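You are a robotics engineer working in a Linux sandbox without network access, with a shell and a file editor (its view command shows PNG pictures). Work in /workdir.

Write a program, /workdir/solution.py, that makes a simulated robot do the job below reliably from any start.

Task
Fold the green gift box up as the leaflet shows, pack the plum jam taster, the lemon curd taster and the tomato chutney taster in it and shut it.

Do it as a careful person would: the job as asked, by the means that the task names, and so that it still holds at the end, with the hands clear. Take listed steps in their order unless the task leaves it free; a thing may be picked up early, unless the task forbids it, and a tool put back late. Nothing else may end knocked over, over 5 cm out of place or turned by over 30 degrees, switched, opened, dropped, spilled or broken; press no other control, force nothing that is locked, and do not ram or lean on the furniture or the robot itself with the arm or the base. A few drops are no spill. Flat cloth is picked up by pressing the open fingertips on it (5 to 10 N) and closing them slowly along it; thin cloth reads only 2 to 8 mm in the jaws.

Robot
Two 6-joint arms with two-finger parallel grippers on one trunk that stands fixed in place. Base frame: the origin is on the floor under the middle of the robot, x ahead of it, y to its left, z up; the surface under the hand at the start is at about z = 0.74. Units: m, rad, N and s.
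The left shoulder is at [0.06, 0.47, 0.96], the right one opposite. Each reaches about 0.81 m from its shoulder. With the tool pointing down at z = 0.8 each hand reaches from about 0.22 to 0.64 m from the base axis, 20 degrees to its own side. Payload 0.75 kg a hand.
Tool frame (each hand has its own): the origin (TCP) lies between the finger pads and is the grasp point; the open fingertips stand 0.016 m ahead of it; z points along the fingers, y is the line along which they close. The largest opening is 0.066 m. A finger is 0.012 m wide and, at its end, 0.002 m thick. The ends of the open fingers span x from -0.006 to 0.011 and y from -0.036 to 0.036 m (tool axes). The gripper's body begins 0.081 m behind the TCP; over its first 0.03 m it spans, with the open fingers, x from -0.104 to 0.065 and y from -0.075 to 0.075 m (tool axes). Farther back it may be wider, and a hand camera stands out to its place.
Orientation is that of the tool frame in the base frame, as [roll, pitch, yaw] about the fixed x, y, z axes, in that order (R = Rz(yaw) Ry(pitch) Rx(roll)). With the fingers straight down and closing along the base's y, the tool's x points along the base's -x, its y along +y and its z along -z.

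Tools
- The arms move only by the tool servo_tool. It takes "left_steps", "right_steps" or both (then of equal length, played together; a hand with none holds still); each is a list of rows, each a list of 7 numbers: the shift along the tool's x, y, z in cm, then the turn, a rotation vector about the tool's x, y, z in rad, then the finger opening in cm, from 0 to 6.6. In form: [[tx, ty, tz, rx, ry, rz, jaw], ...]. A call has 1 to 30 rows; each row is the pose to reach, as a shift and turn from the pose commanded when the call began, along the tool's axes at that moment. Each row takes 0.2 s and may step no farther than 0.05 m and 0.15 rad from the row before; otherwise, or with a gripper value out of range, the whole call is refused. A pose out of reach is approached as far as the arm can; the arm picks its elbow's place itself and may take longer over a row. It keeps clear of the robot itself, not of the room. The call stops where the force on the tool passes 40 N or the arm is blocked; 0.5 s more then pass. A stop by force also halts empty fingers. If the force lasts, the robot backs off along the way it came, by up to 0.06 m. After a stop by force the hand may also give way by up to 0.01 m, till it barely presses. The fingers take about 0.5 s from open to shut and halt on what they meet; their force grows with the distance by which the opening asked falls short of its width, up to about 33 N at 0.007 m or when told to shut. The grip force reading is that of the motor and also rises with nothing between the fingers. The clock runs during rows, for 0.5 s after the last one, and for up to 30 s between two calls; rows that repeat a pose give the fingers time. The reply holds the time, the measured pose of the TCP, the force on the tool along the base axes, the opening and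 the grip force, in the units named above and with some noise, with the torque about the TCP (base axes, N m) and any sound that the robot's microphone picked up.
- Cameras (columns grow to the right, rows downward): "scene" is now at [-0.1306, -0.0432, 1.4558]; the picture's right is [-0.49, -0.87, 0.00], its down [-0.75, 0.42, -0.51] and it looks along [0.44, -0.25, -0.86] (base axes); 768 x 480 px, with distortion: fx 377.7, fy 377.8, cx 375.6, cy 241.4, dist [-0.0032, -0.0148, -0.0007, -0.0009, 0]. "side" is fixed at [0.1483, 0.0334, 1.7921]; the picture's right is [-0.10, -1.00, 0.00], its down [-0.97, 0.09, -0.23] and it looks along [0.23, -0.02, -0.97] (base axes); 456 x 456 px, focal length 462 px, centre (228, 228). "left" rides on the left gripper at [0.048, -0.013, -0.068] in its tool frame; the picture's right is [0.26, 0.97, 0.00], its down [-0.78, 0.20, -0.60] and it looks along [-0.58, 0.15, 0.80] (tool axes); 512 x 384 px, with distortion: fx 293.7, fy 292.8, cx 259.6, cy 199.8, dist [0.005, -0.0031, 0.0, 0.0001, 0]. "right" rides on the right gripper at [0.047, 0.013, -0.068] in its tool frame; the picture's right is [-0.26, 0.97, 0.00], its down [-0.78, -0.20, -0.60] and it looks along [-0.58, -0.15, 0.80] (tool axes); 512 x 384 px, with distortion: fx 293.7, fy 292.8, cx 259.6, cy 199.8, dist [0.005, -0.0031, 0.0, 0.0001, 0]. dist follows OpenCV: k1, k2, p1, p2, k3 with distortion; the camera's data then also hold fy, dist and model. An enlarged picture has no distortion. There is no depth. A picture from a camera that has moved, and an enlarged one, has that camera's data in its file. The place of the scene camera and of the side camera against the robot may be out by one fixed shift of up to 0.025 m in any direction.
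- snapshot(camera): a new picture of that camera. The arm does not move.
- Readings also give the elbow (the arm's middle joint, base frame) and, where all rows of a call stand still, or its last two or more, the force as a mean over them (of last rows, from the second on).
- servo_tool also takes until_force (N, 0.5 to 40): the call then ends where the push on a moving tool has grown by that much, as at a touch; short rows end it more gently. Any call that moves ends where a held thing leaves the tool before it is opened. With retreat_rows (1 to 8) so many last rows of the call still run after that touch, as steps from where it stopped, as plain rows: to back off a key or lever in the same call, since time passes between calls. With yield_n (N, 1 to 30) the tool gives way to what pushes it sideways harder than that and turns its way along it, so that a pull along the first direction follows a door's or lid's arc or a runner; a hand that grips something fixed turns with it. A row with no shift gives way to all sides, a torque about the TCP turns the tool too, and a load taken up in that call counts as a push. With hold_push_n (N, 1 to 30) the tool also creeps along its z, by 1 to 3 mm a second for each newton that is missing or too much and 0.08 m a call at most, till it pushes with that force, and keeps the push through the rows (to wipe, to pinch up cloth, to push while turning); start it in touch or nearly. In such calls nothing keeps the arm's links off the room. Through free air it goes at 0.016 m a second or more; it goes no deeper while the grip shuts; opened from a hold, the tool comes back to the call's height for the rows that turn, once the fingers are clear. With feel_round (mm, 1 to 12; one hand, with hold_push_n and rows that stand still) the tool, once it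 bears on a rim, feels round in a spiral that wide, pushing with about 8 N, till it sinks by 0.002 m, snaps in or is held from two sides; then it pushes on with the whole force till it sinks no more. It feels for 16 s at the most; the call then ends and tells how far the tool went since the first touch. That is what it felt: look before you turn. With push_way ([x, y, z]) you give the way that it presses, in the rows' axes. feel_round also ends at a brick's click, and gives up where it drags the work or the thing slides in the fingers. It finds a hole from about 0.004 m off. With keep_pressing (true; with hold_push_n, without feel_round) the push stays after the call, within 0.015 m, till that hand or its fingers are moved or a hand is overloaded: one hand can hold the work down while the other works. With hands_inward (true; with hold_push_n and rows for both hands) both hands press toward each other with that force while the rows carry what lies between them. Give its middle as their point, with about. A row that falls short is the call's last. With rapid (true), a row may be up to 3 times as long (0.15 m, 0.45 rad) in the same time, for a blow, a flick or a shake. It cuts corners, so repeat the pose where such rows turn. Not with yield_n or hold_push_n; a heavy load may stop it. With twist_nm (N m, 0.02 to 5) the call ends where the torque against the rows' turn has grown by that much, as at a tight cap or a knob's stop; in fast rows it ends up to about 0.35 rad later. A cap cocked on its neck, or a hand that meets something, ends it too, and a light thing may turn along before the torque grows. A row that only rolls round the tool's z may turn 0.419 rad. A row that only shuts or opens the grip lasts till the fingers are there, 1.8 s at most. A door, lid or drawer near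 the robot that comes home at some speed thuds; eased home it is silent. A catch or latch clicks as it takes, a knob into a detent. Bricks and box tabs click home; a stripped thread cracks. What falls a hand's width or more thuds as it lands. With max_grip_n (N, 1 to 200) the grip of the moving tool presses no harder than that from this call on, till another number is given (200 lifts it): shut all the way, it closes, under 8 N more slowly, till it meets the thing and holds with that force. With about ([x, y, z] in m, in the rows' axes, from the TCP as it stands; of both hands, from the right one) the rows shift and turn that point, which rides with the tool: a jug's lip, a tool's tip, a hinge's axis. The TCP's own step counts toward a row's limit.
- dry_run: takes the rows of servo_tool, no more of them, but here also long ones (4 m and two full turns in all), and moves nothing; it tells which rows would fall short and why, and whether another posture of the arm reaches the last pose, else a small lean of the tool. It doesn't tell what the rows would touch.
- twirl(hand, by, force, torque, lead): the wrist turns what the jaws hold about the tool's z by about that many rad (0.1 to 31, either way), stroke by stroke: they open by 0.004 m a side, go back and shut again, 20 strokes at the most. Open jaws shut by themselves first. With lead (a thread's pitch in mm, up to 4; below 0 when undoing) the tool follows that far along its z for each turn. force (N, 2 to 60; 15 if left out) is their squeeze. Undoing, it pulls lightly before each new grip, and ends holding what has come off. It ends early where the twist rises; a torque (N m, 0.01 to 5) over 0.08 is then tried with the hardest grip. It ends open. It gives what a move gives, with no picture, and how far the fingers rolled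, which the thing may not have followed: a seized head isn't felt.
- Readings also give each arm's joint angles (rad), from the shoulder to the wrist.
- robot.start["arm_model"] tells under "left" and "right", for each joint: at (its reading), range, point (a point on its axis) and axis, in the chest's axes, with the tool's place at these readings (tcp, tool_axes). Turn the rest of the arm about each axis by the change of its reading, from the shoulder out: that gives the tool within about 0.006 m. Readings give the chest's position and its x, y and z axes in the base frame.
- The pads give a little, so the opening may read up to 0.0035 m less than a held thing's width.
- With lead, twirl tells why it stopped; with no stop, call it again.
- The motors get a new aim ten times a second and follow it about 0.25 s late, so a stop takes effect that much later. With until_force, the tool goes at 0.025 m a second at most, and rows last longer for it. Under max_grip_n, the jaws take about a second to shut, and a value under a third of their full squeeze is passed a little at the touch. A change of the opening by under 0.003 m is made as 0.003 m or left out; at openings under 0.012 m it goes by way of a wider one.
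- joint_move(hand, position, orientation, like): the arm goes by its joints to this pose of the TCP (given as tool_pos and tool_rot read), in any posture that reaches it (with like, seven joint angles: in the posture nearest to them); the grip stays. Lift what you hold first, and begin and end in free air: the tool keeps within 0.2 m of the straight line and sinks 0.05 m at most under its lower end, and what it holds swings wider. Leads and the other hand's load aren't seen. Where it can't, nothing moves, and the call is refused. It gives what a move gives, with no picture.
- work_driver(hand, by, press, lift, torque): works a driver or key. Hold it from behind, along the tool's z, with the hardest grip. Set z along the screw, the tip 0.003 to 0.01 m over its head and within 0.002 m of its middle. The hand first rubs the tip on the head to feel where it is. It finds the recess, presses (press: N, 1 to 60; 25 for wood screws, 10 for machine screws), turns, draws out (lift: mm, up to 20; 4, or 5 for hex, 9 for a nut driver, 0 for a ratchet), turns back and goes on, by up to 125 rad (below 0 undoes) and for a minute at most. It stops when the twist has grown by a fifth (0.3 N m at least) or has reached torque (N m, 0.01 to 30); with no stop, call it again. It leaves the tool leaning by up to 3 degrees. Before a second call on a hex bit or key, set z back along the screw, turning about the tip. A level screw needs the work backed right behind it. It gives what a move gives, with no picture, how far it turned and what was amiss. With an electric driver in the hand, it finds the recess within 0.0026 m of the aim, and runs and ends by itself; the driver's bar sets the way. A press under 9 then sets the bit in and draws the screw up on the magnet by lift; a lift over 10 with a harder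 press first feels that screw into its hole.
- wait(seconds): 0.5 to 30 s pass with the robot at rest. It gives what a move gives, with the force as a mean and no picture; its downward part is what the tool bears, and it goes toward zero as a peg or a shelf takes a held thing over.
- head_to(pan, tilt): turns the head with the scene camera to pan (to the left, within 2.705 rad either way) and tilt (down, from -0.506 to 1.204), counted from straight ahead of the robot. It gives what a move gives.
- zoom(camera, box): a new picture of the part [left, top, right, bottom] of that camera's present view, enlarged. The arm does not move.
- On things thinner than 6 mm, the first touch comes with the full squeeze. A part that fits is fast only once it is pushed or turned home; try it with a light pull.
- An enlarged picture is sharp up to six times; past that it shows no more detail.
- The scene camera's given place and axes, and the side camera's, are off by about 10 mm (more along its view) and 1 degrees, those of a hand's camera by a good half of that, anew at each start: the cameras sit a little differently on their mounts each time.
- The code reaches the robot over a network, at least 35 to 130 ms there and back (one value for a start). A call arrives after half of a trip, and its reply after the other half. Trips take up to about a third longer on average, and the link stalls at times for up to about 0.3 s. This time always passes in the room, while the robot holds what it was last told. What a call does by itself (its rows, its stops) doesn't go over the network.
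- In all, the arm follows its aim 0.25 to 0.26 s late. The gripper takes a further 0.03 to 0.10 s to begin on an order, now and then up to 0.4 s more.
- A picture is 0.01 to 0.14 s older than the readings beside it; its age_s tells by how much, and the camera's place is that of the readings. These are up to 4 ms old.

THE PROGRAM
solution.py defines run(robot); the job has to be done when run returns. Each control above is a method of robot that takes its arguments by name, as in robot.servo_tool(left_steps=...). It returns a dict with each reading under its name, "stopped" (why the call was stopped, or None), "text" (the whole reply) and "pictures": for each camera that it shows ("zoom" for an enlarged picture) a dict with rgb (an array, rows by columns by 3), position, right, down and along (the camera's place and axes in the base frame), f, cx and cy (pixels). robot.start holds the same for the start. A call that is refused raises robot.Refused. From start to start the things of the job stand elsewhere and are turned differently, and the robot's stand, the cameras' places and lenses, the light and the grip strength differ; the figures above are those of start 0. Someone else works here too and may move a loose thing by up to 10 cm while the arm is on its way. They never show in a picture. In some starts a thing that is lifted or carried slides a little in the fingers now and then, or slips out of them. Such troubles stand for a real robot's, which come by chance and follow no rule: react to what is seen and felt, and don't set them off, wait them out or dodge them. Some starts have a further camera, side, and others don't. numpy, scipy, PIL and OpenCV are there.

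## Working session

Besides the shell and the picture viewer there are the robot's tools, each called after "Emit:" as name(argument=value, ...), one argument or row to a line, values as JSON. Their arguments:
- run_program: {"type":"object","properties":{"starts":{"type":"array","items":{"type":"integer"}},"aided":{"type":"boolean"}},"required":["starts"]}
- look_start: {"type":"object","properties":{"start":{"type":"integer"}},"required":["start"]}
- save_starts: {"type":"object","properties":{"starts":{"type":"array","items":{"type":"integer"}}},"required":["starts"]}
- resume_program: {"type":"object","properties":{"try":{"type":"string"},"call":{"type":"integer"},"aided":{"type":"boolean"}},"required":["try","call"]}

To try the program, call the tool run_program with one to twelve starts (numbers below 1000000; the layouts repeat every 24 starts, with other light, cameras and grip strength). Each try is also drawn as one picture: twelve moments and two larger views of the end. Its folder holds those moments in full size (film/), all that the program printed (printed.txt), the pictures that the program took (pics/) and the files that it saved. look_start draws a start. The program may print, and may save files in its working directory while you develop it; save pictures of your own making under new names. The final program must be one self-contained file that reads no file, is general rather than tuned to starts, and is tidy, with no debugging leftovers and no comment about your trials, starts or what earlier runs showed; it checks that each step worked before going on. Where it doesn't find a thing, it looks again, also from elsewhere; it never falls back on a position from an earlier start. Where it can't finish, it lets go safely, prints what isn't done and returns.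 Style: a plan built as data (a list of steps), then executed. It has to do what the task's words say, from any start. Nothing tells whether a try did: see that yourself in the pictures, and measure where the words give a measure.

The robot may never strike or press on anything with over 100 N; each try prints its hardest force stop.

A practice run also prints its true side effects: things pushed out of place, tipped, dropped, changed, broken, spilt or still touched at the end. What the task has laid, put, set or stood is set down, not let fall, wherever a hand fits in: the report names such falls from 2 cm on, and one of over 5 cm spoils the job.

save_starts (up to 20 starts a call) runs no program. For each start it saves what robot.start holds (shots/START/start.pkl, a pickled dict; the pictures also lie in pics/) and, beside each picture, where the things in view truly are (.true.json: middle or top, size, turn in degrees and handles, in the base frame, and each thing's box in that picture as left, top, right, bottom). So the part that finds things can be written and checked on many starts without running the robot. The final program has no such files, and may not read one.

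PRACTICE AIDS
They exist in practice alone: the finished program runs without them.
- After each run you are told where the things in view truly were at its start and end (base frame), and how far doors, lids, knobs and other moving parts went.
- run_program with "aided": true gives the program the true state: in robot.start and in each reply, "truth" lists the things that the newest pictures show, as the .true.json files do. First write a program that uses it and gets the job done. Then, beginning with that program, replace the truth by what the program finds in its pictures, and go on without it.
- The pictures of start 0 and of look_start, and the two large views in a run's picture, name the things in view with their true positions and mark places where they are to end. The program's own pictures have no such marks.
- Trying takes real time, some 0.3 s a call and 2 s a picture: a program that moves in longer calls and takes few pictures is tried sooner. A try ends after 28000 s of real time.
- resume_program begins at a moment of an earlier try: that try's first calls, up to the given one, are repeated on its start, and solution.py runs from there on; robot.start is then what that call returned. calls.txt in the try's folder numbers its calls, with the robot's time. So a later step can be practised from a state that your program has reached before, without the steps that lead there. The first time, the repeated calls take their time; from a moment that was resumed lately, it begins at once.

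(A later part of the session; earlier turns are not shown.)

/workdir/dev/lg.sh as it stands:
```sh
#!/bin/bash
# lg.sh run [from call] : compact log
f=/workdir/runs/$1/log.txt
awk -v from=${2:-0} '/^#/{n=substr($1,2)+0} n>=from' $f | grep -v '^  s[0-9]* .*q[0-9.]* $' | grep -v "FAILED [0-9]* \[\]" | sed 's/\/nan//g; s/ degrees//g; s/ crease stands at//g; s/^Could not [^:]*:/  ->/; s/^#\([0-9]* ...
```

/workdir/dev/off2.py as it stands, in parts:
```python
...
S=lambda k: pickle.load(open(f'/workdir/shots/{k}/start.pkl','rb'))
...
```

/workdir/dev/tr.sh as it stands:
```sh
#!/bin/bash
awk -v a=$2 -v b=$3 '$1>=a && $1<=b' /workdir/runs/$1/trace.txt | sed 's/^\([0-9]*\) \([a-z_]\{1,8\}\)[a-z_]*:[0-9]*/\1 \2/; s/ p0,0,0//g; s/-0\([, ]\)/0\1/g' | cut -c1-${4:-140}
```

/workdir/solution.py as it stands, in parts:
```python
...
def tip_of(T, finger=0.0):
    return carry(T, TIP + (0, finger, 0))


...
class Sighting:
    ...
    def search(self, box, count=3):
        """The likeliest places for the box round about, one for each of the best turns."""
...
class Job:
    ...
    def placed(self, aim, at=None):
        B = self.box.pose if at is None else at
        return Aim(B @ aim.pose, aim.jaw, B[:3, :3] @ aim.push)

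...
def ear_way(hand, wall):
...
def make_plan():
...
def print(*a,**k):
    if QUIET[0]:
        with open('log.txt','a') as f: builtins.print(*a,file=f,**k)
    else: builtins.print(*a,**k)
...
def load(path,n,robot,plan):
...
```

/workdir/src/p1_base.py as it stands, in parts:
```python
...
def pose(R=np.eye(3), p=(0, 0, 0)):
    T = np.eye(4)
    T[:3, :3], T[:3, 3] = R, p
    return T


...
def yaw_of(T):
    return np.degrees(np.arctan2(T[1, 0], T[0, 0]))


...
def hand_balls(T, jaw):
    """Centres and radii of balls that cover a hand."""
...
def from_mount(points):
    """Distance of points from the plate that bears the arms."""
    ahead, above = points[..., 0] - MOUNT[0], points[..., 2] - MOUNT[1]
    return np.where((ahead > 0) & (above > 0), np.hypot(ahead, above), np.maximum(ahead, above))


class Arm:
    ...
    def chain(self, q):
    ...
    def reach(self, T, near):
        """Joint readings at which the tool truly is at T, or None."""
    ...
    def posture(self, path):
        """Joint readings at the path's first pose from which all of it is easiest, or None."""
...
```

```bash
cd /workdir && dev/lg.sh 096_start4 400; dev/tr.sh 096_start4 500 533 170; echo; dev/tr.sh 096_start1 462 494 170
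```

```text
#406 fold right back ear in
  s449 err[-1  0]1 q0.79 rbe=1
  -> right back ear 1.
  s452 err[-1  0]1 q0.73 rfe=95 rbe=2
#452 fold right back ear in (try 2)
  s508 err[0 1]0 q0.77 rbe=88/88
#508 lift rim of right side wall
  s530 err[0 1]0 q0.78 row=0/0 riw=-9 rwt=8
  -> right inner -9, right top 8, right outer 0.
  s533 err[0 1]0 q0.73 rbe=88 riw=-9 rwt=8 row=0
#533 lift rim of right side wall (try 2)
  s574 err[0 0]0 q0.75 row=1/0 riw=0 rwt=12
#574 raise right side wall
  s598 err[0 1]0 q0.71 row=51/50
#598 roll right side wall in
  s603 err[0 0]1 q0.65 riw=4/13
   w 34 0.9
   w 28 1.9
   w 22 8.5
   w 16 7.6
   w 10 8.5
halted 671
500 fold_ear L|F29 m0,0,1 R[56,-74,50] m5.1,-2.3,-1.9 p-2,-5,3 F3,6,-6 w12 box0,0,1,0 rbe=150 bw=82
501 fold_ear L|F29 m0,0,1 R[56,-74,50] m5.0,-2.4,-2.0 p-2,-3,3 F3,5,-6 w12 box0,0,1,0 rbe=148
502 fold_ear L|F30 m1,0,1 R[56,-74,50] m4.7,-2.5,-1.7 p-1,-1,3 F4,4,-4 w12 box0,0,1,0 l=-2
503 fold_ear L|F27 m1,0,1 R[56,-74,50] m4.5,-2.7,-1.8 p-1,3,2 F4,2,-6 w12 box0,0,1,-0
504 fold_ear L|F29 m0,0,1 R[56,-74,50] m4.6,-2.9,-1.4 p-1,3,2 F5,3,-7 w12 box0,-1,1,-0
505 fold_ear L|F28 m0,0,1 R[49,-161,165] m0.3,-0.7,-2.1 F1,3,-2 w55 box0,-1,1,0 rbe=88 bw=75 l=-1
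506 perform L|F29 m1,0,1 R[49,-161,165] m-54.1,-124.5,54.2 F1,3,-1 w55 box0,-1,1,-0
507 perform L|F28 m1,0,1 box0,-1,1,-0
509 lift_rim L|F27 m1,0,1 R[135,-701,304] m-160.7,375.6,-97.2 F0,-3,0 w55 box0,-1,1,-0
510 lift_rim L|F27 m1,0,1 R[-26,-325,206] m29.8,116.8,-91.6 F0,-5,1 w55 box0,-1,1,-0
511 feel_tab L|F27 m1,0,1 R[5,-201,11] m-2.3,-2.1,-2.3 F0,-1,1 w66 box0,-1,1,-0
512 feel_tab L|F28 m1,0,1 R[5,-201,11] m-1.4,0.2,-2.9 F0,2,-1 w66 box0,-1,1,-0
513 feel_tab L|F28 m1,0,1 R[5,-201,11] m-0.3,-0.1,-0.7 F0,2,-2 w66 box0,-1,1,-0
514 feel_tab L|F28 m1,0,1 R[5,-201,7] m0.9,1.2,2.3 F-1,-1,2 w66 box0,-1,1,-0
515 seat L|F26 m1,0,1 R[5,-200,13] m0.7,-0.4,0.4 F0,1,-2 w66 box0,-1,1,-0
516 seat L|F28 m1,0,1 R[5,-194,10] m-5.3,11.3,7.4 p0,5,0 F0,-4,0 w66 box0,-1,1,-0
517 lift_rim L|F27 m1,0,1 R[5,-189,32] m-7.3,6.9,2.7 p0,5,-2 F0,1,-3 w66 box0,-1,1,-0
518 lift_rim L|F28 m1,0,1 R[5,-189,32] m-7.6,8.4,5.1 p0,5,-2 F0,1,-2 w66 box0,-1,1,-0
519 lift_rim L|F28 m1,0,1 R[5,-199,17] m-2.2,0.3,2.0 F1,5,-2 w66 box0,-1,1,-0
520 seat L|F28 m1,0,1 R[5,-200,13] m-0.5,-1.1,2.8 F0,0,2 w66 box0,-1,1,-0
521 seat L|F28 m1,0,1 R[5,-200,13] m-0.6,-1.9,-1.6 F-1,-5,1 w66 box0,-1,1,-0
522 seat L|F27 m1,0,1 R[5,-200,13] m0.1,0.7,0.2 F0,-4,0 w66 box0,-1,1,-0
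523 seat L|F27 m1,0,1 R[5,-194,10] m-3.8,5.7,1.6 p0,4,0 F-1,-3,1 w66 box0,-1,1,-0
524 lift_rim L|F27 m1,0,1 R[5,-189,22] m-5.0,6.6,4.2 p0,3,-1 F0,3,-1 w66 box0,-1,1,-0
525 lift_rim L|F27 m1,0,1 R[5,-161,56] m0.5,-1.2,-2.4 p0,1,-2 F-1,-6,0 w66 box0,-1,1,-0
526 lift_rim L|F27 m1,0,1 R[5,-161,56] m0.4,-0.7,-2.5 p0,1,-2 F-1,-5,1 w66 box0,-1,1,-0
527 lift_rim L|F27 m1,0,1 R[5,-203,93] m1.5,-0.0,-0.7 F0,0,-3 w66 box0,-1,1,-0
528 perform L|F28 m1,0,1 R[5,-203,93] m-31.6,-123.6,71.5 F0,3,0 w66 box0,-1,1,-0
529 perform L|F28 m1,0,1 box0,-1,1,-0
531 release L[-6,39,143] m2.1,1.0,1.7 F-1,-1,-2 w40 box0,-1,1,-0
532 release box0,-1,1,-0

462 lift_rim L|F27 m1,2,1 R[126,-712,301] m-153.4,388.5,-93.4 F-1,-4,0 w55 box-10,3,1,1
463 lift_rim L|F26 m1,2,1 R[-27,-324,207] m31.5,115.2,-94.0 F-1,-6,0 w55 box-10,3,1,1
464 feel_tab L|F27 m1,2,1 R[5,-201,11] m-1.5,0.4,-0.5 F0,1,1 w66 box-10,3,1,1
465 feel_tab L|F28 m1,2,1 R[5,-201,11] m-1.6,0.7,-0.9 F2,6,-1 w66 box-10,3,1,1
466 feel_tab L|F27 m2,2,1 R[5,-201,11] m-1.7,-0.2,-0.2 F2,4,-2 w66 box-10,3,1,1
467 feel_tab L|F28 m2,2,1 R[5,-201,11] m-1.3,-0.1,-0.3 F1,4,-2 w66 box-10,3,1,1
468 feel_tab L|F27 m2,2,1 R[5,-201,7] m1.1,-1.8,-3.6 F1,-2,1 w66 box-10,3,1,1
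469 feel_tab L|F28 m2,2,1 R[5,-201,5] m1.2,-1.4,-2.1 F0,1,1 w66 box-10,3,1,1
470 feel_tab L|F27 m2,2,1 R[5,-201,4] m1.2,-1.5,-0.8 F0,-1,6 w66 box-10,3,1,1
471 feel_tab L|F27 m2,2,1 R[5,-201,2] m1.3,-1.5,0.8 F-1,-2,6 w66 box-10,3,1,1
472 feel_tab L|F26 m2,2,1 R[5,-201,1] m1.3,-1.1,2.4 F-1,-4,8 w66 box-10,3,1,1
473 seat L|F29 m2,2,1 R[5,-200,7] m2.0,0.8,0.9 F0,0,-1 w66 box-10,3,1,1
474 seat L|F29 m2,2,1 R[5,-200,7] m2.2,1.8,1.6 F0,-2,1 w66 box-10,3,1,1
475 seat L|F28 m2,2,1 R[5,-200,7] m-0.2,-0.6,-0.3 F0,1,0 w66 box-10,3,1,1
476 seat L|F25 m2,2,1 R[5,-194,4] m-1.6,0.8,-0.7 p0,5,0 F0,-14,6 w66 box-10,3,1,1
477 lift_rim L|F29 m2,2,1 R[5,-191,26] m-2.1,0.4,-3.4 p0,5,-2 F1,-8,-1 w66 box-10,3,1,1 rwt=8 riw=9
478 lift_rim L|F28 m2,2,1 R[5,-191,26] m-2.1,1.0,-0.7 p0,5,-2 F1,-7,0 w66 box-10,3,1,1 rwt=9 riw=10
479 lift_rim L|F27 m2,2,1 R[5,-200,11] m-2.5,0.1,0.5 F1,5,-2 w66 box-10,3,1,1 rwt=1 riw=1
480 seat L|F28 m2,2,1 R[5,-200,7] m-1.8,-2.3,-1.3 F0,1,1 w66 box-10,3,1,1
481 seat L|F27 m2,2,1 R[5,-200,7] m1.9,-3.1,-3.2 F-2,-4,1 w66 box-10,3,1,1
482 seat L|F27 m2,2,1 R[5,-200,7] m-0.4,0.7,1.0 F1,1,-2 w66 box-10,3,1,1
483 seat L|F28 m2,2,1 R[5,-200,7] m-1.1,0.8,-0.6 F-1,-6,0 w66 box-10,3,1,1
484 seat L|F27 m2,2,1 R[5,-194,4] m-0.5,0.9,-0.6 p0,4,0 F-1,-11,1 w66 box-10,3,1,1
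485 lift_rim L|F27 m2,2,1 R[5,-189,22] m-0.4,-4.4,-6.9 p0,3,-1 F0,-6,-2 w66 box-10,3,1,1 rwt=2 row=2
486 lift_rim L|F27 m2,3,1 R[5,-161,56] m0.7,-1.7,-1.4 p0,1,-2 F0,-9,1 w66 box-9,4,1,1 rwt=18 riw=17 row=14
487 lift_rim L|F28 m2,3,1 R[5,-161,56] m0.8,-1.1,-1.5 p0,1,-2 F-1,-8,1 w66 box-9,4,1,1
488 lift_rim L|F28 m2,3,1 R[5,-203,93] m0.1,2.3,1.3 F1,-1,-3 w66 box-9,4,1,1 rwt=6 riw=6 row=0
489 perform L|F29 m2,3,1 R[5,-203,93] m-34.4,-119.2,74.5 F1,4,-1 w66 box-9,4,1,1
490 perform L|F28 m2,3,1 box-9,4,1,1
492 release L[-7,37,143] m1.8,1.0,0.4 F0,-1,-2 w40 box-11,3,1,1
493 release box-11,3,1,1
```

```bash
cd /workdir && dev/tr.sh 096_start4 406 475 170 | cut -d' ' -f1,2,5-
```

```text
407 fold_ear R[131,-702,308] m-132.5,410.8,-84.6 F0,0,3 w55 box1,0,1,0
408 fold_ear R[-2,-291,224] m55.0,115.9,-76.9 F-1,-3,2 w55 box1,0,1,0
409 fold_ear R[56,-160,45] m1.0,-2.7,-2.0 F-1,-3,2 w64 box1,0,1,0
410 fold_ear R[56,-160,45] m0.7,-1.8,-4.1 F1,0,-2 w64 box1,0,1,0
411 fold_ear R[56,-160,45] m0.1,0.6,-0.1 F0,0,-2 w64 box1,0,1,0
412 fold_ear R[56,-136,45] m-4.9,0.5,-4.0 F-1,-4,2 w64 box1,0,1,0
413 fold_ear R[23,-134,53] m-4.3,-4.9,-6.6 F2,3,-3 w64 box1,0,1,0
414 fold_ear R[23,-134,53] m-3.5,-4.8,-6.3 p1,6,-1 F0,1,-2 w64 box1,0,1,0
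415 fold_ear R[23,-134,53] m-3.4,-4.7,-5.7 p1,6,-1 F0,1,-3 w64 box1,0,1,0
416 fold_ear R[23,-134,53] m-3.8,-4.5,-5.4 p1,6,-2 F0,-1,-2 w64 box1,0,1,0
417 fold_ear R[8,-128,57] m-0.7,-5.2,-7.9 p1,6,-2 F0,1,-3 w64 box1,0,1,0
418 fold_ear R[8,-128,57] m-0.8,-4.4,-6.5 p1,6,-1 F1,1,-2 w64 box1,0,1,0
419 fold_ear R[8,-128,57] m-2.3,-4.0,-5.8 p1,6,-1 F0,0,-3 w64 box1,0,1,0
420 fold_ear R[8,-128,57] m-2.8,-3.7,-5.4 p1,6,-1 F0,-1,-2 w64 box1,0,1,0
421 fold_ear R[-2,-114,59] m1.3,3.4,2.0 p1,6,-1 F0,-4,2 w64 box1,0,1,0
422 fold_ear R[-2,-114,59] m1.4,2.9,-0.5 p-1,-5,3 F1,1,2 w64 box1,0,1,0
423 fold_ear R[-2,-114,59] m1.0,2.4,-2.4 p-1,-5,2 F1,1,0 w64 box1,0,1,0
424 fold_ear R[-2,-114,59] m0.1,2.1,-3.0 p-1,-5,2 F0,0,1 w64 box1,0,1,0
425 fold_ear R[-6,-96,60] m-2.7,-2.1,-4.0 p-1,-5,3 F0,-3,0 w64 box1,0,1,0
426 fold_ear R[-6,-96,60] m-2.5,0.0,-3.0 p0,-1,2 F-1,-3,1 w64 box1,0,1,0
427 fold_ear R[-6,-96,60] m-2.8,1.4,-1.3 p0,-5,4 F-1,-3,2 w64 box1,0,1,0
428 fold_ear R[-6,-96,60] m-2.8,1.8,-1.0 p-1,-5,3 F0,-2,2 w64 box1,0,1,0
429 fold_ear R[-4,-80,60] m-0.3,-0.3,-3.7 p-1,-5,3 F-1,-4,1 w64 box1,0,1,0 rfe=115 fw=82
430 fold_ear R[-4,-80,60] m0.0,-0.0,-3.6 p-1,-5,3 F-1,-4,2 w64 box1,0,1,0
431 fold_ear R[-4,-80,60] m-0.5,0.1,-3.6 p-1,-5,3 F0,-3,1 w64 box1,0,1,0
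432 fold_ear R[-4,-80,60] m-0.5,0.3,-4.0 p-1,-5,3 F0,-3,2 w64 box1,0,1,0
433 fold_ear R[-4,-80,60] m-0.5,0.3,-4.0 p-1,-5,3 F0,-3,1 w64 box1,0,1,0
434 fold_ear R[65,-148,49] m2.8,-1.9,-2.0 F-2,-3,2 w44 box1,0,1,0
435 fold_ear R[65,-148,49] m-3.3,1.4,-0.3 F0,0,-2 w44 box1,0,1,0 rfe=93
436 fold_ear R[65,-148,49] m-2.7,-3.7,-4.1 F1,2,-2 w44 box1,0,1,0
437 fold_ear R[65,-148,49] m-1.0,-1.0,-4.2 F-1,-3,1 w44 box1,0,1,0
438 fold_ear R[65,-110,49] m0.1,-0.4,-0.9 F-2,-4,2 w44 box1,0,1,0
439 fold_ear R[62,-92,49] m-0.0,0.4,-0.9 p0,0,0 F-1,-4,1 w47 box1,0,1,0
440 fold_ear R[58,-74,50] m0.6,-0.5,-1.7 p-1,-3,2 F-1,-4,2 w40 box1,0,1,0
441 fold_ear R[56,-74,50] m5.1,-2.0,-2.0 p-1,-5,3 F3,5,-4 w13 box1,0,1,0 bw=81 l=-1 rlw=1
442 fold_ear R[56,-74,50] m4.7,-2.7,-1.8 p-2,-5,3 F4,6,-4 w14 box1,0,1,0
443 fold_ear R[56,-74,50] m4.7,-2.7,-1.3 p-1,0,2 F5,4,-5 w14 box1,0,1,0
444 fold_ear R[56,-74,50] m4.6,-2.6,-1.2 p0,5,0 F3,2,-5 w14 box1,0,1,0
445 fold_ear R[56,-74,50] m4.5,-2.8,-0.7 p0,5,0 F4,1,-5 w14 box1,0,1,0
446 fold_ear R[49,-161,165] m1.6,-1.4,-5.8 F1,3,-2 w55 box1,0,1,-1 bw=75
447 perform R[49,-161,165] m-52.3,-124.1,50.6 F2,3,-1 w55 box1,0,1,-1
448 perform box1,0,1,-1
450 release F0,0,-2 w40 box1,0,1,-1
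451 release
453 take F0,0,0 w40 box1,0,1,-1
455 take F1,1,1 w40 box0,0,1,-1
456 take F0,1,1 w40 box0,0,1,-1
457 take F-1,1,0 w40 box0,0,1,-1
458 take F3,-1,0 w40 box0,0,1,-1
459 take F0,-1,2 w40 box0,0,1,-1
460 take F-1,1,3 w40 box0,0,1,-1
461 take F-3,0,2 w40 box0,0,1,-1
462 take p0,0,-18 F-5,0,28 w39 box0,0,1,-1
463 take p0,0,-17 F-5,2,28 w39 box0,0,1,-1
465 fold_ear R[130,-701,303] m-131.0,409.6,-79.8 F-1,0,1 w55 box0,0,1,-0
466 fold_ear R[-1,-292,223] m55.3,116.6,-76.5 F-2,-3,1 w55 box0,0,1,-0
467 fold_ear R[56,-160,45] m1.4,-1.3,-1.6 F-1,-3,3 w64 box0,0,1,-0
468 fold_ear R[56,-160,45] m0.0,-0.2,-1.1 F1,1,-2 w64 box0,0,1,-0
469 fold_ear R[56,-160,45] m0.3,0.1,-1.3 F0,0,-2 w64 box0,0,1,-0
470 fold_ear R[56,-160,45] m-1.9,-0.5,-2.1 F1,2,-3 w64 box0,0,1,-0
471 fold_ear R[56,-136,45] m-1.2,-0.4,0.3 F-2,-4,2 w64 box0,0,1,-0
472 fold_ear R[23,-134,53] m2.7,-1.0,-0.7 F3,3,-3 w64 box0,0,1,0 rbe=12 bw=80
473 fold_ear R[23,-134,53] m2.5,-1.4,-0.5 p0,0,0 F2,3,-3 w64 box0,0,1,-0
474 fold_ear R[23,-134,53] m0.9,-1.2,-0.4 p0,3,-1 F2,2,-3 w64 box0,0,1,0 rbe=13 bw=81
475 fold_ear R[8,-128,57] m-0.7,-0.7,-0.9 p1,6,-2 F1,-1,-2 w64 box0,0,1,0 rbe=33
```

```bash
cd /workdir && sed -n 95,259p src/p1_base.py; sed -n 400,425p runs/096_start4/calls.txt | cut -c1-150
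```

```text
# ---------------------------------------------------------------- the arms

TIP = np.array([3.3, 0.0, 16.0])
JOINTS = [0, 1, 3, 4, 5, 6]
PARKED = np.array([-0.1, -0.35, 1.9, 0.0, 1.55, -0.1])
STIFFNESS = np.array([50.0, 265.0, 227.0, 20.0, 45.0, 10.0])


def hand_balls(T, jaw):
    """Centres and radii of balls that cover a hand."""
    half = jaw / 2
    balls = np.array([(x, side * y, z, r) for side in (1, -1) for x, y, z, r in (
        (3, half + 2, 10, 7), (0, half + 8, -18, 15), (0, half + 16, -55, 26), (0, 60, -78, 18))] + [
        (0, 0, -100, 42), (-83, 0, -98, 30), (52, 0, -80, 26), (0, 0, -160, 45)])
    return carry(T, balls[:, :3]), balls[:, 3]


def from_mount(points):
    """Distance of points from the plate that bears the arms."""
    ahead, above = points[..., 0] - MOUNT[0], points[..., 2] - MOUNT[1]
    return np.where((ahead > 0) & (above > 0), np.hypot(ahead, above), np.maximum(ahead, above))


class Arm:
    """Kinematics of one arm, with its calibration and a model of its soft, sticky joints."""

    def __init__(self, name, start):
        model = start["arm_model"][name]
        chest = np.array(start["chest position"])
        self.name = name
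        self.zero = np.array(model["at"])[JOINTS]
        self.limits = np.array(model["range"])[JOINTS]
        self.points = 1000 * (np.array(model["point"])[JOINTS] + chest)
        self.axes = np.array([unit(a) for a in np.array(model["axis"])[JOINTS]])
        self.home = pose(spin(rotvec(np.array(model["tool_axes"]).T)), 1000 * (model["tcp"] + chest))
        self.offset = np.zeros(6)
        self.droop = np.zeros(6)
        self.stand = self.mount = np.eye(4)
        self.learnt = np.zeros((2, 6))
        self.read(start)
        self.jaw, self.commanded = self.width, self.read_pose
        self.resume()

    def chain(self, q):
        T, axes, points = np.eye(4), [], []
        for axis, point, angle in zip(self.axes, self.points, q - self.zero):
            axes.append(T[:3, :3] @ axis)
            points.append(T[:3, :3] @ point + T[:3, 3])
            R = spin(axis * angle)
            T = T @ pose(R, point - R @ point)
        return T @ self.home, np.array(axes), np.array(points)

    def weight(self, q):
        """Torque of the arm's own weight on each joint (N m)."""
        T, axes, p = self.chain(q)
        centres = np.array([p[0], 0.3 * p[1] + 0.7 * p[2], (p[2] + p[3]) / 2, (p[3] + p[4]) / 2,
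                            (p[4] + p[5]) / 2, carry(T, (-14, 0, -100))])
        force = 9.81e-3 * np.array([0, 0.79, 0.32, 0.41, 0.115, 0.7])
        lever = np.cumsum((centres * force[:, None])[::-1], 0)[::-1] - p * np.cumsum(force[::-1])[::-1, None]
        return lever[:, 0] * axes[:, 1] - lever[:, 1] * axes[:, 0]

    def balls(self, q):
        """Centres and radii of balls that cover the hand and the forearm."""
        T, _, points = self.chain(q + self.offset)
        centres, radii = hand_balls(T, self.width)
        return np.vstack([centres, np.linspace(points[4], points[2], 6)]), np.r_[radii, np.full(6, 40)]

    def inverse(self, T, q):
        """Joint angles near q that give the nominal pose T, or None."""
        q = np.array(q, float)
        for _ in range(60):
            F, axes, points = self.chain(q)
            error = np.r_[(T[:3, 3] - F[:3, 3]) / 300, rotvec(T[:3, :3] @ F[:3, :3].T)]
            if np.abs(error).max() < 2e-5:
                return q
            J = np.vstack([np.cross(axes, F[:3, 3] - points).T / 300, axes.T])
            step = np.linalg.solve(J.T @ J + 1e-5 * np.eye(6), J.T @ error)
            q += step * min(1, 0.3 / np.abs(step).max())
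        return None

    def bend(self, q):
        return self.offset + self.droop * self.weight(q)

    def true_pose(self, q):
        return self.stand @ self.chain(q + self.bend(q))[0]

    def reach(self, T, near):
        """Joint readings at which the tool truly is at T, or None."""
        q = self.inverse(inv(self.stand) @ T, near + self.offset)
        if q is None:
            return None
        q = q - self.bend(q - self.offset)
        inside = np.all(q > self.limits[:, 0] + 0.02) and np.all(q < self.limits[:, 1] - 0.02)
        return q if inside else None

    def postures(self, T):
        """Both sets of joint angles, wrist flipped or not, that give the pose T."""
        wrist = carry(T, (0, 0, -200)) - self.points[0]
        for roll, turn in itertools.product((0.0, -1.2, 1.2), (0.0, -2.0, 2.0)):
            seed = np.array([self.zero[0], 0.4, 1.0, roll, 1.0, turn])
            now = self.chain(seed)[2][4] - self.points[0]
            seed[0] += np.arctan2(wrist[1], wrist[0]) - np.arctan2(now[1], now[0])
            q = self.inverse(T, seed)
            if q is not None and 0 < q[2] < np.pi:
                flipped = q * (1, 1, 1, 1, -1, 1) + (0, 0, 0, np.pi, 0, np.pi)
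                return [(angles + np.pi) % (2 * np.pi) - np.pi for angles in (q, flipped)]
        return []

    def posture(self, path):
        """Joint readings at the path's first pose from which all of it is easiest, or None."""
        best = (-np.inf, None)
        for q in self.postures(path[0]):
            track = [self.reach(path[0], q)]
            for A, B in zip(path, path[1:]):
                for t in np.linspace(0, 1, 2 + int(apart(A, B)[1] / 0.08))[1:]:
                    track.append(None if track[-1] is None else self.reach(blend(A, B, t), track[-1]))
            if track[-1] is not None:
                room = min((track - self.limits[:, 0]).min(), (self.limits[:, 1] - track).min(), 0.3)
                score = room - 0.01 * np.abs(track[0] - self.q).sum()
                best = max(best, (score, track[0]), key=lambda option: option[0])
        return best[1]

    def read(self, reply):
        key = self.name + "_"
        self.read_pose = pose(Rotation.from_euler("xyz", reply[key + "tool_rot"]).as_matrix(),
                              1000 * np.array(reply[key + "tool_pos"]))
        self.q = np.array(reply[key + "joint angles"])[JOINTS]
        F, axes, points = self.chain(self.q)
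        J = np.vstack([np.cross(axes, F[:3, 3] - points).T / 0.3, axes.T / 1e-3, np.eye(6) / 5e-4])
        error = np.r_[(self.read_pose[:3, 3] - F[:3, 3]) / 0.3,
                      rotvec(self.read_pose[:3, :3] @ F[:3, :3].T) / 1e-3, np.zeros(6)]
        self.q = self.q + np.linalg.lstsq(J, error, rcond=None)[0]
        self.pose = self.true_pose(self.q)
        self.width = 1000 * reply[key + "width"]
        self.force = np.array(reply.get(key + "mean force", reply[key + "force"]))

    def resume(self):
        """Take the present place as the one that is wanted."""
        self.want, self.goal = self.q.copy(), self.pose
        self.slip, self.push = np.zeros(6), np.zeros(3)

    def lead(self, q, slip, push):
        """How far the joints' aims must lie beyond q to get there and to press with push (N)."""
        T, axes, points = self.chain(q)
        pressing = np.cross(axes, carry(T, TIP) - points) @ push / 1000
        weight = self.weight(q)
        sag = -np.array([0, 2.7, 3.1, 8, 8, 0]) * 1e-3 * weight
        load = np.abs(weight - pressing)
        friction = 1e-3 * (np.array([4.5, 1.0, 1.0, 3.0, 2.0, 4.5]) + np.array([1.5, 1.6, 2.3, 3, 3, 0]) * load)
        learnt = self.learnt[0] * (1 - slip) / 2 + self.learnt[1] * (1 + slip) / 2
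        return sag + friction * slip + learnt + pressing / STIFFNESS

    def stiffness(self):
        """Force on the fingertips for each mm that they give way."""
        T, axes, points = self.chain(self.q)
        levers = np.cross(axes, carry(T, TIP) - points)
        return 1000 * inv(levers.T @ (levers / STIFFNESS[:, None]))

    def learn(self, before):
        """Refine the friction model from a move through free air."""
        moved = (np.abs(self.slip) > 0.95) & ((self.q - before) * self.slip > -1e-3)
        for j in np.flatnonzero(moved):
            side = int(self.slip[j] > 0)
            self.learnt[side, j] = np.clip(self.learnt[side, j] + 0.7 * (self.want[j] - self.q[j]), -0.012, 0.012)
400 599.2 s servo_tool
401 600.0 s servo_tool
402 600.8 s servo_tool
403 609.4 s wait
404 613.8 s servo_tool
405 616.3 s joint_move
406 616.4 s zoom
407 621.0 s joint_move
408 622.4 s joint_move
409 623.8 s servo_tool
410 624.6 s servo_tool
411 625.4 s servo_tool
412 626.6 s servo_tool
413 628.2 s servo_tool
414 629.2 s servo_tool
415 630.0 s servo_tool
416 630.8 s servo_tool
417 632.0 s servo_tool
418 632.8 s servo_tool
419 633.6 s servo_tool
420 634.4 s servo_tool
421 635.6 s servo_tool
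422 636.8 s servo_tool
423 637.6 s servo_tool
424 638.4 s servo_tool
425 639.6 s servo_tool
```

```bash
cd /workdir && cat dev/off2.py | head -40; ls runs/096_start4/ck*; cat > /tmp/a.py <<'E'
import sys; sys.path.insert(0,'/workdir')
import solution as S, numpy as np, glob,re
plan=S.make_plan()
for run in ('096_start4','096_start1','096_start15'):
  print(run)
  for n in sorted(int(re.search(r'ck(\d+)',f)[1]) for f in glob.glob(f'/workdir/runs/{run}/ck*.pkl')):
    job,text=S.load(run,n,None,plan)
    if n>200: print(n,text[:22].ljust(22),*[str(np.round(a.learnt*1e3).astype(int).tolist()).replace(' ','') for a in job.rig.arms.values()])
E
python3 /tmp/a.py
```

```text
import pickle,json,sys,os,glob
exec(''.join(open(f).read() for f in sorted(glob.glob('/workdir/src/p[1-9]*.py'))))
np.set_printoptions(linewidth=200, suppress=True, precision=1)
S=lambda k: pickle.load(open(f'/workdir/shots/{k}/start.pkl','rb'))
def TR(k):
    o={}
    for c in('scene','side','left','right'):
        try:
            for t in json.load(open(f'/workdir/shots/{k}/pics/000_{c}.true.json'))['things']: o[t['name']]=t
        except FileNotFoundError: pass
    return o
runs/096_start4/ck0.pkl
runs/096_start4/ck111.pkl
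runs/096_start4/ck151.pkl
runs/096_start4/ck180.pkl
runs/096_start4/ck236.pkl
runs/096_start4/ck247.pkl
runs/096_start4/ck272.pkl
runs/096_start4/ck301.pkl
runs/096_start4/ck327.pkl
runs/096_start4/ck406.pkl
runs/096_start4/ck44.pkl
runs/096_start4/ck452.pkl
runs/096_start4/ck508.pkl
runs/096_start4/ck533.pkl
runs/096_start4/ck574.pkl
runs/096_start4/ck598.pkl
runs/096_start4/ck6.pkl
096_start4
236 lift the front wall    [[-1,0,-2,3,2,-5],[1,1,2,1,-3,0]] [[-2,8,-2,2,0,-6],[0,4,-12,-10,6,-2]]
247 raise the front wall   [[-1,0,-4,4,2,-3],[-1,0,2,0,1,0]] [[-2,8,-2,2,0,-6],[0,4,-12,-10,6,-2]]
272 fold the left front ea [[1,1,1,-3,1,-3],[2,0,2,-4,0,7]] [[-2,8,-2,2,0,-6],[0,4,-12,-10,6,-2]]
301 fold the left back ear [[-5,1,-4,-1,0,4],[2,2,-2,-6,0,5]] [[-2,8,-2,2,0,-6],[0,4,-12,-10,6,-2]]
327 fold the right front e [[0,5,-5,3,2,-1],[1,4,1,2,-3,1]] [[-2,8,-2,2,0,-6],[0,4,-12,-10,6,-2]]
406 fold the right back ea [[-1,0,-1,5,2,-4],[-2,0,-1,-8,0,-5]] [[-5,12,-2,-5,-12,9],[-6,11,12,-12,6,1]]
452 fold the right back ea [[-1,0,-1,5,2,-4],[-2,0,-1,-8,0,-5]] [[-3,5,-2,-2,1,2],[-2,3,1,-7,1,0]]
508 lift the rim of the ri [[-1,0,-2,3,-1,0],[-1,8,-3,-4,-1,-1]] [[0,0,6,5,3,0],[-1,-2,1,2,0,1]]
533 lift the rim of the ri [[-1,0,-2,3,-1,0],[-1,8,-3,-4,-1,-1]] [[-2,-3,6,1,-1,-1],[-2,1,-3,-1,-1,3]]
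574 raise the right side w [[-1,0,-1,0,5,10],[-1,1,-5,-12,-1,9]] [[-2,-2,1,4,6,1],[-2,7,-9,-1,-3,0]]
598 roll the right side wa [[-1,0,-1,0,5,10],[-1,1,-5,-12,-1,9]] [[-2,-2,5,-6,4,-1],[-1,-1,-1,-1,1,5]]
096_start1
206 lift the left front ea [[-2,1,-1,2,-2,-4],[3,1,3,0,-4,-1]] [[0,5,0,3,6,-2],[1,1,-8,-7,-2,-6]]
258 lift the front wall    [[-3,0,-2,-1,-1,-5],[0,1,4,4,-2,1]] [[0,3,1,2,2,5],[1,-2,-4,-12,-3,0]]
269 raise the front wall   [[-3,0,-1,3,-1,-4],[-1,1,4,3,1,-3]] [[0,3,1,2,2,5],[1,-2,-4,-12,-3,0]]
292 fold the left front ea [[-3,0,-1,2,0,-4],[-2,1,3,3,0,1]] [[0,3,1,2,2,5],[1,-2,-4,-12,-3,0]]
321 fold the left back ear [[0,2,-2,8,1,7],[0,3,2,-3,0,-4]] [[0,3,1,2,2,5],[1,-2,-4,-12,-3,0]]
350 fold the right front e [[-2,3,-4,3,1,-3],[-1,1,1,-3,-1,0]] [[0,3,1,2,2,5],[1,-2,-4,-12,-3,0]]
420 fold the right back ea [[-4,0,-1,-4,-1,-11],[-4,1,4,5,-2,5]] [[1,12,-4,-2,10,7],[0,11,-11,-8,0,-10]]
461 lift the rim of the ri [[-4,0,-1,-4,-1,-11],[-4,1,4,5,-2,5]] [[2,2,-1,8,3,-1],[1,3,-2,-2,-2,-9]]
494 lift the rim of the ri [[-4,0,-1,-4,-1,-11],[-4,1,4,5,-2,5]] [[1,2,-2,3,7,0],[1,-1,-9,-3,-2,2]]
533 raise the right side w [[-4,0,1,1,-2,-4],[-2,-1,6,3,-3,5]] [[-1,2,4,1,4,2],[1,1,-2,-1,-5,1]]
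551 roll the right side wa [[-4,0,1,1,-2,-4],[-2,-1,6,3,-3,5]] [[-1,2,-3,7,5,-6],[0,4,-2,7,-4,-7]]
096_start15
211 lift the left front ea [[0,-1,-3,5,1,0],[1,0,0,-3,-3,0]] [[-1,2,-2,1,2,2],[-1,2,-2,-3,2,-4]]
259 lift the front wall    [[0,1,-4,7,3,6],[-1,0,1,-4,0,-8]] [[-1,-1,-1,6,6,9],[0,1,1,-2,-4,-6]]
270 raise the front wall   [[0,1,-8,7,3,3],[1,-1,1,-2,1,-8]] [[-1,-1,-1,6,6,9],[0,1,1,-2,-4,-6]]
291 fold the left front ea [[-1,1,-8,7,4,3],[0,1,2,-2,1,-6]] [[-1,-1,-1,6,6,9],[0,1,1,-2,-4,-6]]
316 fold the left back ear [[1,0,-8,0,0,3],[1,-1,2,-4,1,1]] [[-1,-1,-1,6,6,9],[0,1,1,-2,-4,-6]]
344 fold the right front e [[0,0,-4,1,0,-2],[0,-1,1,2,-4,-2]] [[-1,-1,-1,6,6,9],[0,1,1,-2,-4,-6]]
410 fold the right back ea [[-2,1,-3,3,4,-3],[-1,2,-3,2,1,-1]] [[-2,-2,4,12,3,6],[-2,1,-1,-6,-4,-12]]
450 lift the rim of the ri [[-2,1,-3,3,4,-3],[-1,2,-3,2,1,-1]] [[1,-1,-2,9,5,7],[-2,1,2,0,-3,-5]]
479 lift the rim of the ri [[-2,1,-3,3,4,-3],[-1,2,-3,2,1,-1]] [[-1,1,-3,-1,-3,3],[-2,3,0,0,-2,-1]]
517 raise the right side w [[0,1,-4,3,3,5],[0,1,-3,-4,2,-2]] [[-2,1,-1,1,4,4],[0,4,-6,-3,-3,-4]]
544 roll the right side wa [[0,1,-4,3,3,5],[0,1,-3,-4,2,-2]] [[-2,-1,1,1,4,5],[0,2,0,-4,-2,-1]]
```

```bash
cd /workdir && dev/tr.sh 096_start4 352 406 170 | cut -d' ' -f1,5-; dev/lg.sh 096_start4 300 | head -12
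```

```text
353 F0,0,2 w40 box0,0,1,-0
354 F0,0,0 w40 box0,0,1,-0
355 F3,-1,-1 w40 box0,0,1,-0
356 F-3,1,0 w40 box0,0,1,-0
357 F1,0,1 w40 box0,0,1,-0
358 F-1,1,1 w40 box0,0,1,-0
359 F1,0,-2 w40 box0,0,1,-0
360 p0,0,-18 F-2,-4,19 w40 box0,0,1,-0
361 p0,0,-22 F-3,-2,28 w40 box0,0,1,-0
363 R[130,-701,308] m-180.3,528.1,-174.8 F0,-4,1 w16 box0,0,1,0
364 R[-49,-160,27] m0.2,5.4,9.0 F1,0,2 w66 box0,0,1,0
365 R[-49,-160,27] m0.0,5.2,8.1 F-1,0,1 w66 box0,0,1,0
366 R[-49,-160,27] m-0.0,5.1,8.0 F-1,0,2 w66 box0,0,1,0
367 R[-49,-160,27] m0.1,5.1,8.0 F0,0,1 w66 box0,0,1,0
368 R[-49,-136,27] m-1.1,8.6,12.2 F0,-4,2 w66 box0,0,1,0
369 R[-15,-134,32] m-2.4,9.2,9.5 F-2,-5,2 w66 box0,0,1,0 rfe=8 fw=91
370 R[-15,-134,32] m-1.9,6.5,8.2 p0,-4,-1 F-1,1,2 w66 box0,0,1,0
371 R[-15,-134,32] m-0.5,2.4,5.1 p0,-5,-2 F-1,0,1 w66 box0,0,1,0 rfe=10 fw=92
372 R[-15,-134,32] m0.3,0.2,2.6 p0,-4,-5 F-1,0,1 w66 box0,0,1,0
373 R[0,-128,34] m-2.3,-3.5,-3.6 p0,-1,-6 F-2,-6,2 w66 box0,0,1,0 rfe=27
374 R[0,-128,34] m0.7,-0.9,-2.8 p1,1,-6 F-3,-6,1 w66 box0,0,1,0 rfe=32
375 R[0,-128,34] m0.8,-0.6,-2.3 p1,-1,-4 F-2,-5,-1 w66 box0,0,1,0
376 R[0,-128,34] m0.9,-0.4,-1.5 p0,-2,-2 F-3,-4,0 w66 box0,0,1,0 rfe=33
377 R[10,-114,35] m-1.0,-0.3,3.8 p0,-3,-1 F-3,-6,0 w66 box0,0,1,0 rfe=59 fw=88
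378 R[10,-114,35] m1.3,2.9,5.1 p1,1,-5 F-1,-3,1 w66 box0,0,1,0 rfe=64
379 R[10,-114,35] m1.8,2.6,4.8 p1,0,-6 F-1,-2,1 w66 box0,0,1,0
380 R[10,-114,35] m1.8,1.4,3.5 p0,0,-6 F0,-1,0 w66 box0,0,1,0 rfe=62 fw=89
381 R[14,-96,36] m1.6,-0.8,-0.9 p0,1,-6 F-1,-7,0 w66 box0,0,1,0 rfe=86
382 R[12,-80,35] m0.7,-0.8,-1.0 p0,0,-6 F0,-7,1 w66 box0,0,1,0 rfe=111 fw=85
383 R[12,-80,35] m0.6,-0.2,-0.5 p0,0,-6 F0,-7,1 w66 box0,0,1,0 rfe=112
384 R[-59,-148,43] m-3.3,3.2,5.7 F1,3,-2 w44 box0,0,1,0 rfe=61
385 R[-59,-148,43] m-0.3,4.5,4.4 F0,-3,2 w44 box0,0,1,0
386 R[-59,-148,43] m0.1,5.7,7.8 F0,4,-2 w44 box0,0,1,0
387 R[-59,-148,43] m-0.6,6.1,6.8 F0,0,1 w44 box0,0,1,0
388 R[-59,-110,43] m5.0,8.4,14.0 F-1,-6,1 w44 box1,0,1,0 rfe=75 fw=82
389 R[-59,-110,43] m5.4,7.7,13.5 p-1,-2,-4 F2,1,5 w44 box1,0,1,0 rfe=73
390 R[-59,-110,43] m6.7,6.4,12.6 p-1,-2,-6 F3,2,8 w44 box1,0,1,0 rfe=72 fw=84
391 R[-59,-110,43] m6.8,6.1,12.4 p-1,-1,-6 F2,-2,8 w44 box1,0,1,0 rfe=71
392 R[-56,-92,44] m8.7,2.0,10.3 p-1,0,-6 F1,-4,7 w48 box1,0,1,0 rfe=96 fw=89
393 R[-56,-92,44] m7.8,5.0,10.6 p-1,2,-6 F1,-6,4 w48 box1,0,1,0 rfe=102
394 R[-56,-92,44] m7.9,5.2,10.7 p-1,1,-6 F1,-2,4 w48 box1,0,1,0
395 R[-56,-92,44] m7.9,5.7,10.6 p-1,0,-6 F1,1,5 w48 box1,0,1,0 rfe=103
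396 R[-53,-71,44] m-1.7,-2.0,-0.3 p-1,-1,-6 F-2,-8,1 w40 box1,0,1,0 rfe=131 fw=84
397 R[-53,-71,44] m-1.8,1.4,1.6 p-1,2,-6 F-1,-7,1 w40 box1,0,1,0 rfe=132 fw=81
398 R[-53,-71,44] m-1.9,2.3,1.9 p0,1,-6 F0,-3,1 w40 box1,0,1,0 rfe=134
399 R[-53,-71,44] m-0.7,1.8,1.7 p0,0,-6 F0,-3,1 w40 box1,0,1,0 rfe=132
400 R[-51,-71,44] m-3.2,0.3,1.6 p-1,-1,-6 F-1,-5,2 w13 box1,0,1,0 rfe=156 fw=85
401 R[-51,-71,44] m-2.2,0.3,1.2 p0,0,-6 F-1,-4,1 w13 box1,0,1,0 fw=86
402 R[-51,-71,44] m-0.7,0.4,1.0 p0,0,-6 F-1,-9,2 w13 box1,0,1,0 fw=87
403 R[-51,-71,44] m-0.1,1.1,0.8 p0,0,-6 F-1,-7,1 w13 box1,0,1,0 fw=88
404 R[-44,-157,163] m2.7,7.2,12.5 F0,-1,-2 w55 box1,0,1,0 rfe=93 fw=86
405 box1,0,1,0
#301 fold left back ear in
  s327 err[-2  0]0 q0.67 rfe=1/-16 lbe=90/87
#327 fold right front ear in
  s333 err[0 0]0 q0.68 rfe=-0/-16
  s350 err[0 0]-0 q0.59 fw=80/88
  s352 err[0 0]0 q0.55 rfe=-0/-16 fw=80/88
  s362 err[0 0]-0 q0.62 rfe=-1/-16
  s406 err[-1  0]-0 q0.77 rfe=95/93
#406 fold right back ear in
  s449 err[-1  0]1 q0.79 rbe=1
  -> right back ear 1.
  s452 err[-1  0]1 q0.73 rfe=95 rbe=2
```

```bash
cd /workdir && grep -n "MOUNT\|LEAFLET\|TABLE =" src/p1_base.py | head; cat > /tmp/a.py <<'E'
import sys; sys.path.insert(0,'/workdir')
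import solution as S, numpy as np, glob,re
from solution import *
plan=S.make_plan()
for run,n in (('096_start4',406),('096_start1',420),('096_start15',410)):
    job,text=S.load(run,n,None,plan)
    print(run,job.box.pose[:2,3],yaw_of(job.box.pose))
    arm=job.rig.arms['right']
    way=sum(ear_way('right','front').values(),[])
    P=[job.placed(a).pose for a in way]
    q=arm.posture(P)
    for a,T in zip(way,P):
        q=arm.reach(T,q)
        c,r=hand_balls(T,a.jaw); d=from_mount(c)-r
        pts=arm.chain(q+arm.offset)[2]
        if run.endswith('4'): print(tip_of(a.pose).round(),'min',d.min().round(),d.argmin(),c[d.argmin()].round(),'wrist',pts[4].round(),'elbow',pts[2].round(),np.round(q,2))
E
python3 /tmp/a.py
```

```text
14:TABLE = 740.0
15:MOUNT = (177.0, 833.0)  # x and z of the top front edge of the plate that bears the arms
16:LEAFLET = (560.0, 1080.0)  # x and z of the top front edge of the space that is left to the leaflet
115:    ahead, above = points[..., 0] - MOUNT[0], points[..., 2] - MOUNT[1]
096_start4 [354.3 222.4] -13.16894832649071
[ -50. -165.  145.] min 70.0 0 [233.  78. 886.] wrist [ 219.  -29. 1069.] elbow [ 126. -286. 1195.] [ 1.2  0.5  1.5 -0.1  0.6 -0.1]
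[ -49. -160.   27.] min -3.0 3 [191.  48. 839.] wrist [221. -25. 950.] elbow [ 143. -240. 1144.] [ 1.2  0.7  1.6 -0.2  0.3 -0. ]
[ -49. -136.   27.] min 2.0 3 [196.  72. 839.] wrist [226.  -1. 950.] elbow [ 145. -229. 1128.] [ 1.2  0.8  1.4 -0.2  0.4 -0. ]
[ -15. -134.   32.] min 35.0 3 [229.  66. 844.] wrist [259.  -7. 955.] elbow [ 162. -234. 1125.] [ 1.2  0.8  1.4 -0.1  0.4 -0.2]
[  -0. -128.   34.] min 51.0 3 [245.  68. 846.] wrist [275.  -5. 957.] elbow [ 169. -233. 1120.] [ 1.1  0.8  1.3 -0.1  0.4 -0.2]
[  10. -114.   35.] min 65.0 3 [259.  79. 847.] wrist [289.   7. 958.] elbow [ 176. -228. 1107.] [ 1.1  0.9  1.2 -0.   0.5 -0.3]
[ 14. -96.  36.] min 73.0 3 [267.  96. 848.] wrist [297.  23. 959.] elbow [ 180. -220. 1089.] [ 1.1  0.9  1.1 -0.   0.6 -0.3]
[ 12. -80.  35.] min 75.0 3 [269. 112. 848.] wrist [299.  39. 959.] elbow [ 181. -212. 1072.] [ 1.1  1.   1.  -0.   0.6 -0.2]
[  12. -150.   35.] min 59.0 3 [253.  44. 848.] wrist [283. -29. 959.] elbow [ 173. -246. 1135.] [ 1.1  0.8  1.4  0.   0.4 -0.3]
[ -59. -148.   43.] min 9.0 3 [186.  62. 858.] wrist [220. -12. 968.] elbow [ 140. -241. 1146.] [ 1.2  0.7  1.5 -0.1  0.4 -0.1]
[ -59. -110.   43.] min 13.0 3 [195.  99. 858.] wrist [229.  25. 968.] elbow [ 145. -222. 1117.] [ 1.2  0.8  1.3 -0.1  0.5 -0.1]
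[-56. -92.  44.] min 19.0 3 [203. 115. 860.] wrist [239.  41. 968.] elbow [ 150. -213. 1100.] [ 1.2  0.9  1.1 -0.1  0.6 -0.1]
[-53. -71.  44.] min 29.0 3 [214. 134. 862.] wrist [253.  59. 969.] elbow [ 157. -204. 1076.] [ 1.2  1.   0.9  0.   0.7 -0.2]
[-51. -71.  44.] min 35.0 3 [219. 133. 865.] wrist [264.  57. 969.] elbow [ 162. -205. 1074.] [ 1.2  1.   0.9  0.1  0.7 -0.2]
[-39. -71.  44.] min 45.0 3 [231. 130. 865.] wrist [276.  54. 968.] elbow [ 169. -207. 1071.] [ 1.2  1.   0.9  0.1  0.7 -0.2]
[ -43. -152.   45.] min 21.0 3 [203.  53. 862.] wrist [240. -21. 969.] elbow [ 150. -246. 1147.] [ 1.2  0.7  1.5  0.   0.4 -0.2]
[ -44. -157.  163.] min 93.0 0 [245.  83. 906.] wrist [ 239.  -26. 1088.] elbow [ 134. -286. 1193.] [ 1.2  0.5  1.4  0.   0.7 -0.2]
096_start1 [356.2 222.5] -13.34728593533733
096_start15 [354.6 222.1] -13.096579839531048
```

```bash
cd /workdir && sed -n 1,60p src/p3_box.py; grep -h HEARD runs/09[3-6]*/log.txt | head -30; grep -n "roll the" runs/09[3-5]*/log.txt
```

```text
# ---------------------------------------------------------------- the box

CARD = 3.0
JAR_WIDTH, JAR_HEIGHT = 43.0, 38.0
LEFT, RIGHT = 1, -1


class Panel:
    """A piece of the blank, in the flat blank's frame: u toward the lid, v to the left, z up."""

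    def __init__(self, parent, point, axis, outline):
        self.parent, self.axis = parent, np.array(axis, float)
        self.point = np.array([*point, CARD / 2])
        outline = np.array(outline, float)
        after = np.roll(outline, -1, 0)
        area = np.sum(outline[:, 0] * after[:, 1] - outline[:, 1] * after[:, 0])
        self.outline = outline if area > 0 else outline[::-1]


def both_sides(half):
    return half + [(u, -v) for u, v in half[::-1]]


def make_panels():
    panels = {
        "floor": Panel(None, (0, 0), (0, 0, 0), both_sides([(-56.5, 93.2), (56.5, 93.2)])),
        "front": Panel("floor", (-56.5, 0), (0, 1, 0), both_sides(
            [(-110.7, 2.5), (-113.5, 7.2), (-120.5, 10), (-120.5, 90), (-56.5, 90)])),
        "back": Panel("floor", (56.5, 0), (0, -1, 0), both_sides([(56.5, 90), (121.6, 90)])),
        "lid": Panel("back", (121.6, 0), (0, -1, 0), both_sides([(121.6, 82.2), (230.7, 82.2)])),
        "flap": Panel("lid", (230.7, 0), (0, -1, 0), both_sides(
            [(230.7, 77), (267.7, 77), (276, 75.3), (283.3, 70.6), (288, 63.4), (289.7, 55)])),
    }
    for side, name in ((LEFT, "left "), (RIGHT, "right ")):
        def add(key, parent, v, outline):
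            panels[name + key] = Panel(parent, (0, side * v), (side, 0, 0), [(a, side * b) for a, b in outline])

        add("front ear", "front", 90, [(-118.5, 90), (-116.5, 117), (-102, 141.5), (-63.5, 141.5), (-60, 138), (-60, 90)])
        add("back ear", "back", 90, [(119.5, 90), (117.5, 117), (103, 141.5), (63.5, 141.5), (60, 138), (60, 90)])
        add("outer", "floor", 93.2, [(-57.5, 93.2), (-57.5, 158.3), (57.5, 158.3), (57.5, 93.2)])
        add("top", name + "outer", 158.3, [(-53.5, 158.3), (-53.5, 165.1), (53.5, 165.1), (53.5, 158.3)])
        add("inner", name + "top", 165.1, [(-53.5, 165.1), (-51.3, 226.7), (51.3, 226.7), (53.5, 165.1)])
        add("wing", "lid", 82.2, [(124, 82.2), (125, 90), (129, 100), (136, 110), (146, 120), (159, 130),
                                  (170, 137.5), (204.5, 137.5), (224.5, 82.2)])
    return panels


PANELS = make_panels()


def frame(name, angles):
    """Where a panel has gone from its place in the flat blank, with the creases at these angles."""
    panel = PANELS[name]
    if panel.parent is None:
        return np.eye(4)
    return frame(panel.parent, angles) @ hinged(panel.point, panel.axis, angles.get(name, 0.0))


  HEARD 626 click, click
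  HEARD 740 click, click
runs/093_start19/log.txt:42:#565 t855 roll the right side wall in
runs/093_start19/log.txt:47:Could not roll the right side wall in: the right outer crease stands at 51 degrees, the right top crease stands at 31 degrees, the right inner crease stands at 91 degrees.
runs/093_start19/log.txt:49:#666 t981 roll the right side wall in (try 2)
runs/093_start19/log.txt:54:Could not roll the right side wall in: the wall does not roll in.
runs/093_start19/log.txt:56:#731 t1082 roll the right side wall in (try 3)
runs/093_start19/log.txt:61:Could not roll the right side wall in: the wall does not roll in.
runs/093_start22/log.txt:50:#490 t755 roll the right side wall in
runs/093_start22/log.txt:59:Could not roll the right side wall in: the right outer crease stands at 51 degrees, the right top crease stands at 33 degrees, the right inner crease stands at 90 degrees.
runs/093_start22/log.txt:61:#587 t884 roll the right side wall in (try 2)
runs/093_start22/log.txt:71:#694 t1079 roll the left side wall in
runs/093_start4/log.txt:38:#618 t927 roll the right side wall in
runs/093_start4/log.txt:45:Could not roll the right side wall in: the right outer crease stands at 51 degrees, the right top crease stands at 35 degrees, the right inner crease stands at 89 degrees.
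runs/093_start4/log.txt:47:#725 t1064 roll the right side wall in (try 2)
runs/093_start4/log.txt:51:Could not roll the right side wall in: the right outer crease stands at 50 degrees, the right top crease stands at 44 degrees, the right inner crease stands at 80 degrees.
runs/093_start4/log.txt:53:#798 t1159 roll the right side wall in (try 3)
runs/093_start4/log.txt:61:Could not roll the right side wall in: the right outer crease stands at 50 degrees, the right top crease stands at 32 degrees, the right inner crease stands at 92 degrees.
runs/093_start8/log.txt:55:#556 t896 roll the right side wall in
runs/093_start8/log.txt:59:Could not roll the right side wall in: the wall does not roll in.
runs/093_start8/log.txt:67:#661 t1061 roll the right side wall in (try 2)
runs/093_start8/log.txt:72:Could not roll the right side wall in: the box has been moved.
runs/093_start8/log.txt:74:#697 t1117 roll the right side wall in (try 3)
runs/093_start8/log.txt:82:Could not roll the right side wall in: the box has been moved.
runs/095_start4/log.txt:1:#618 t0 roll the right side wall in
runs/095_start4/log.txt:7:Could not roll the right side wall in: a move was stopped in row 3 (right hand): the force on the tool passed its limit at 51 N (the readings are from after the stop); the commanded pose is now the measured one.
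```

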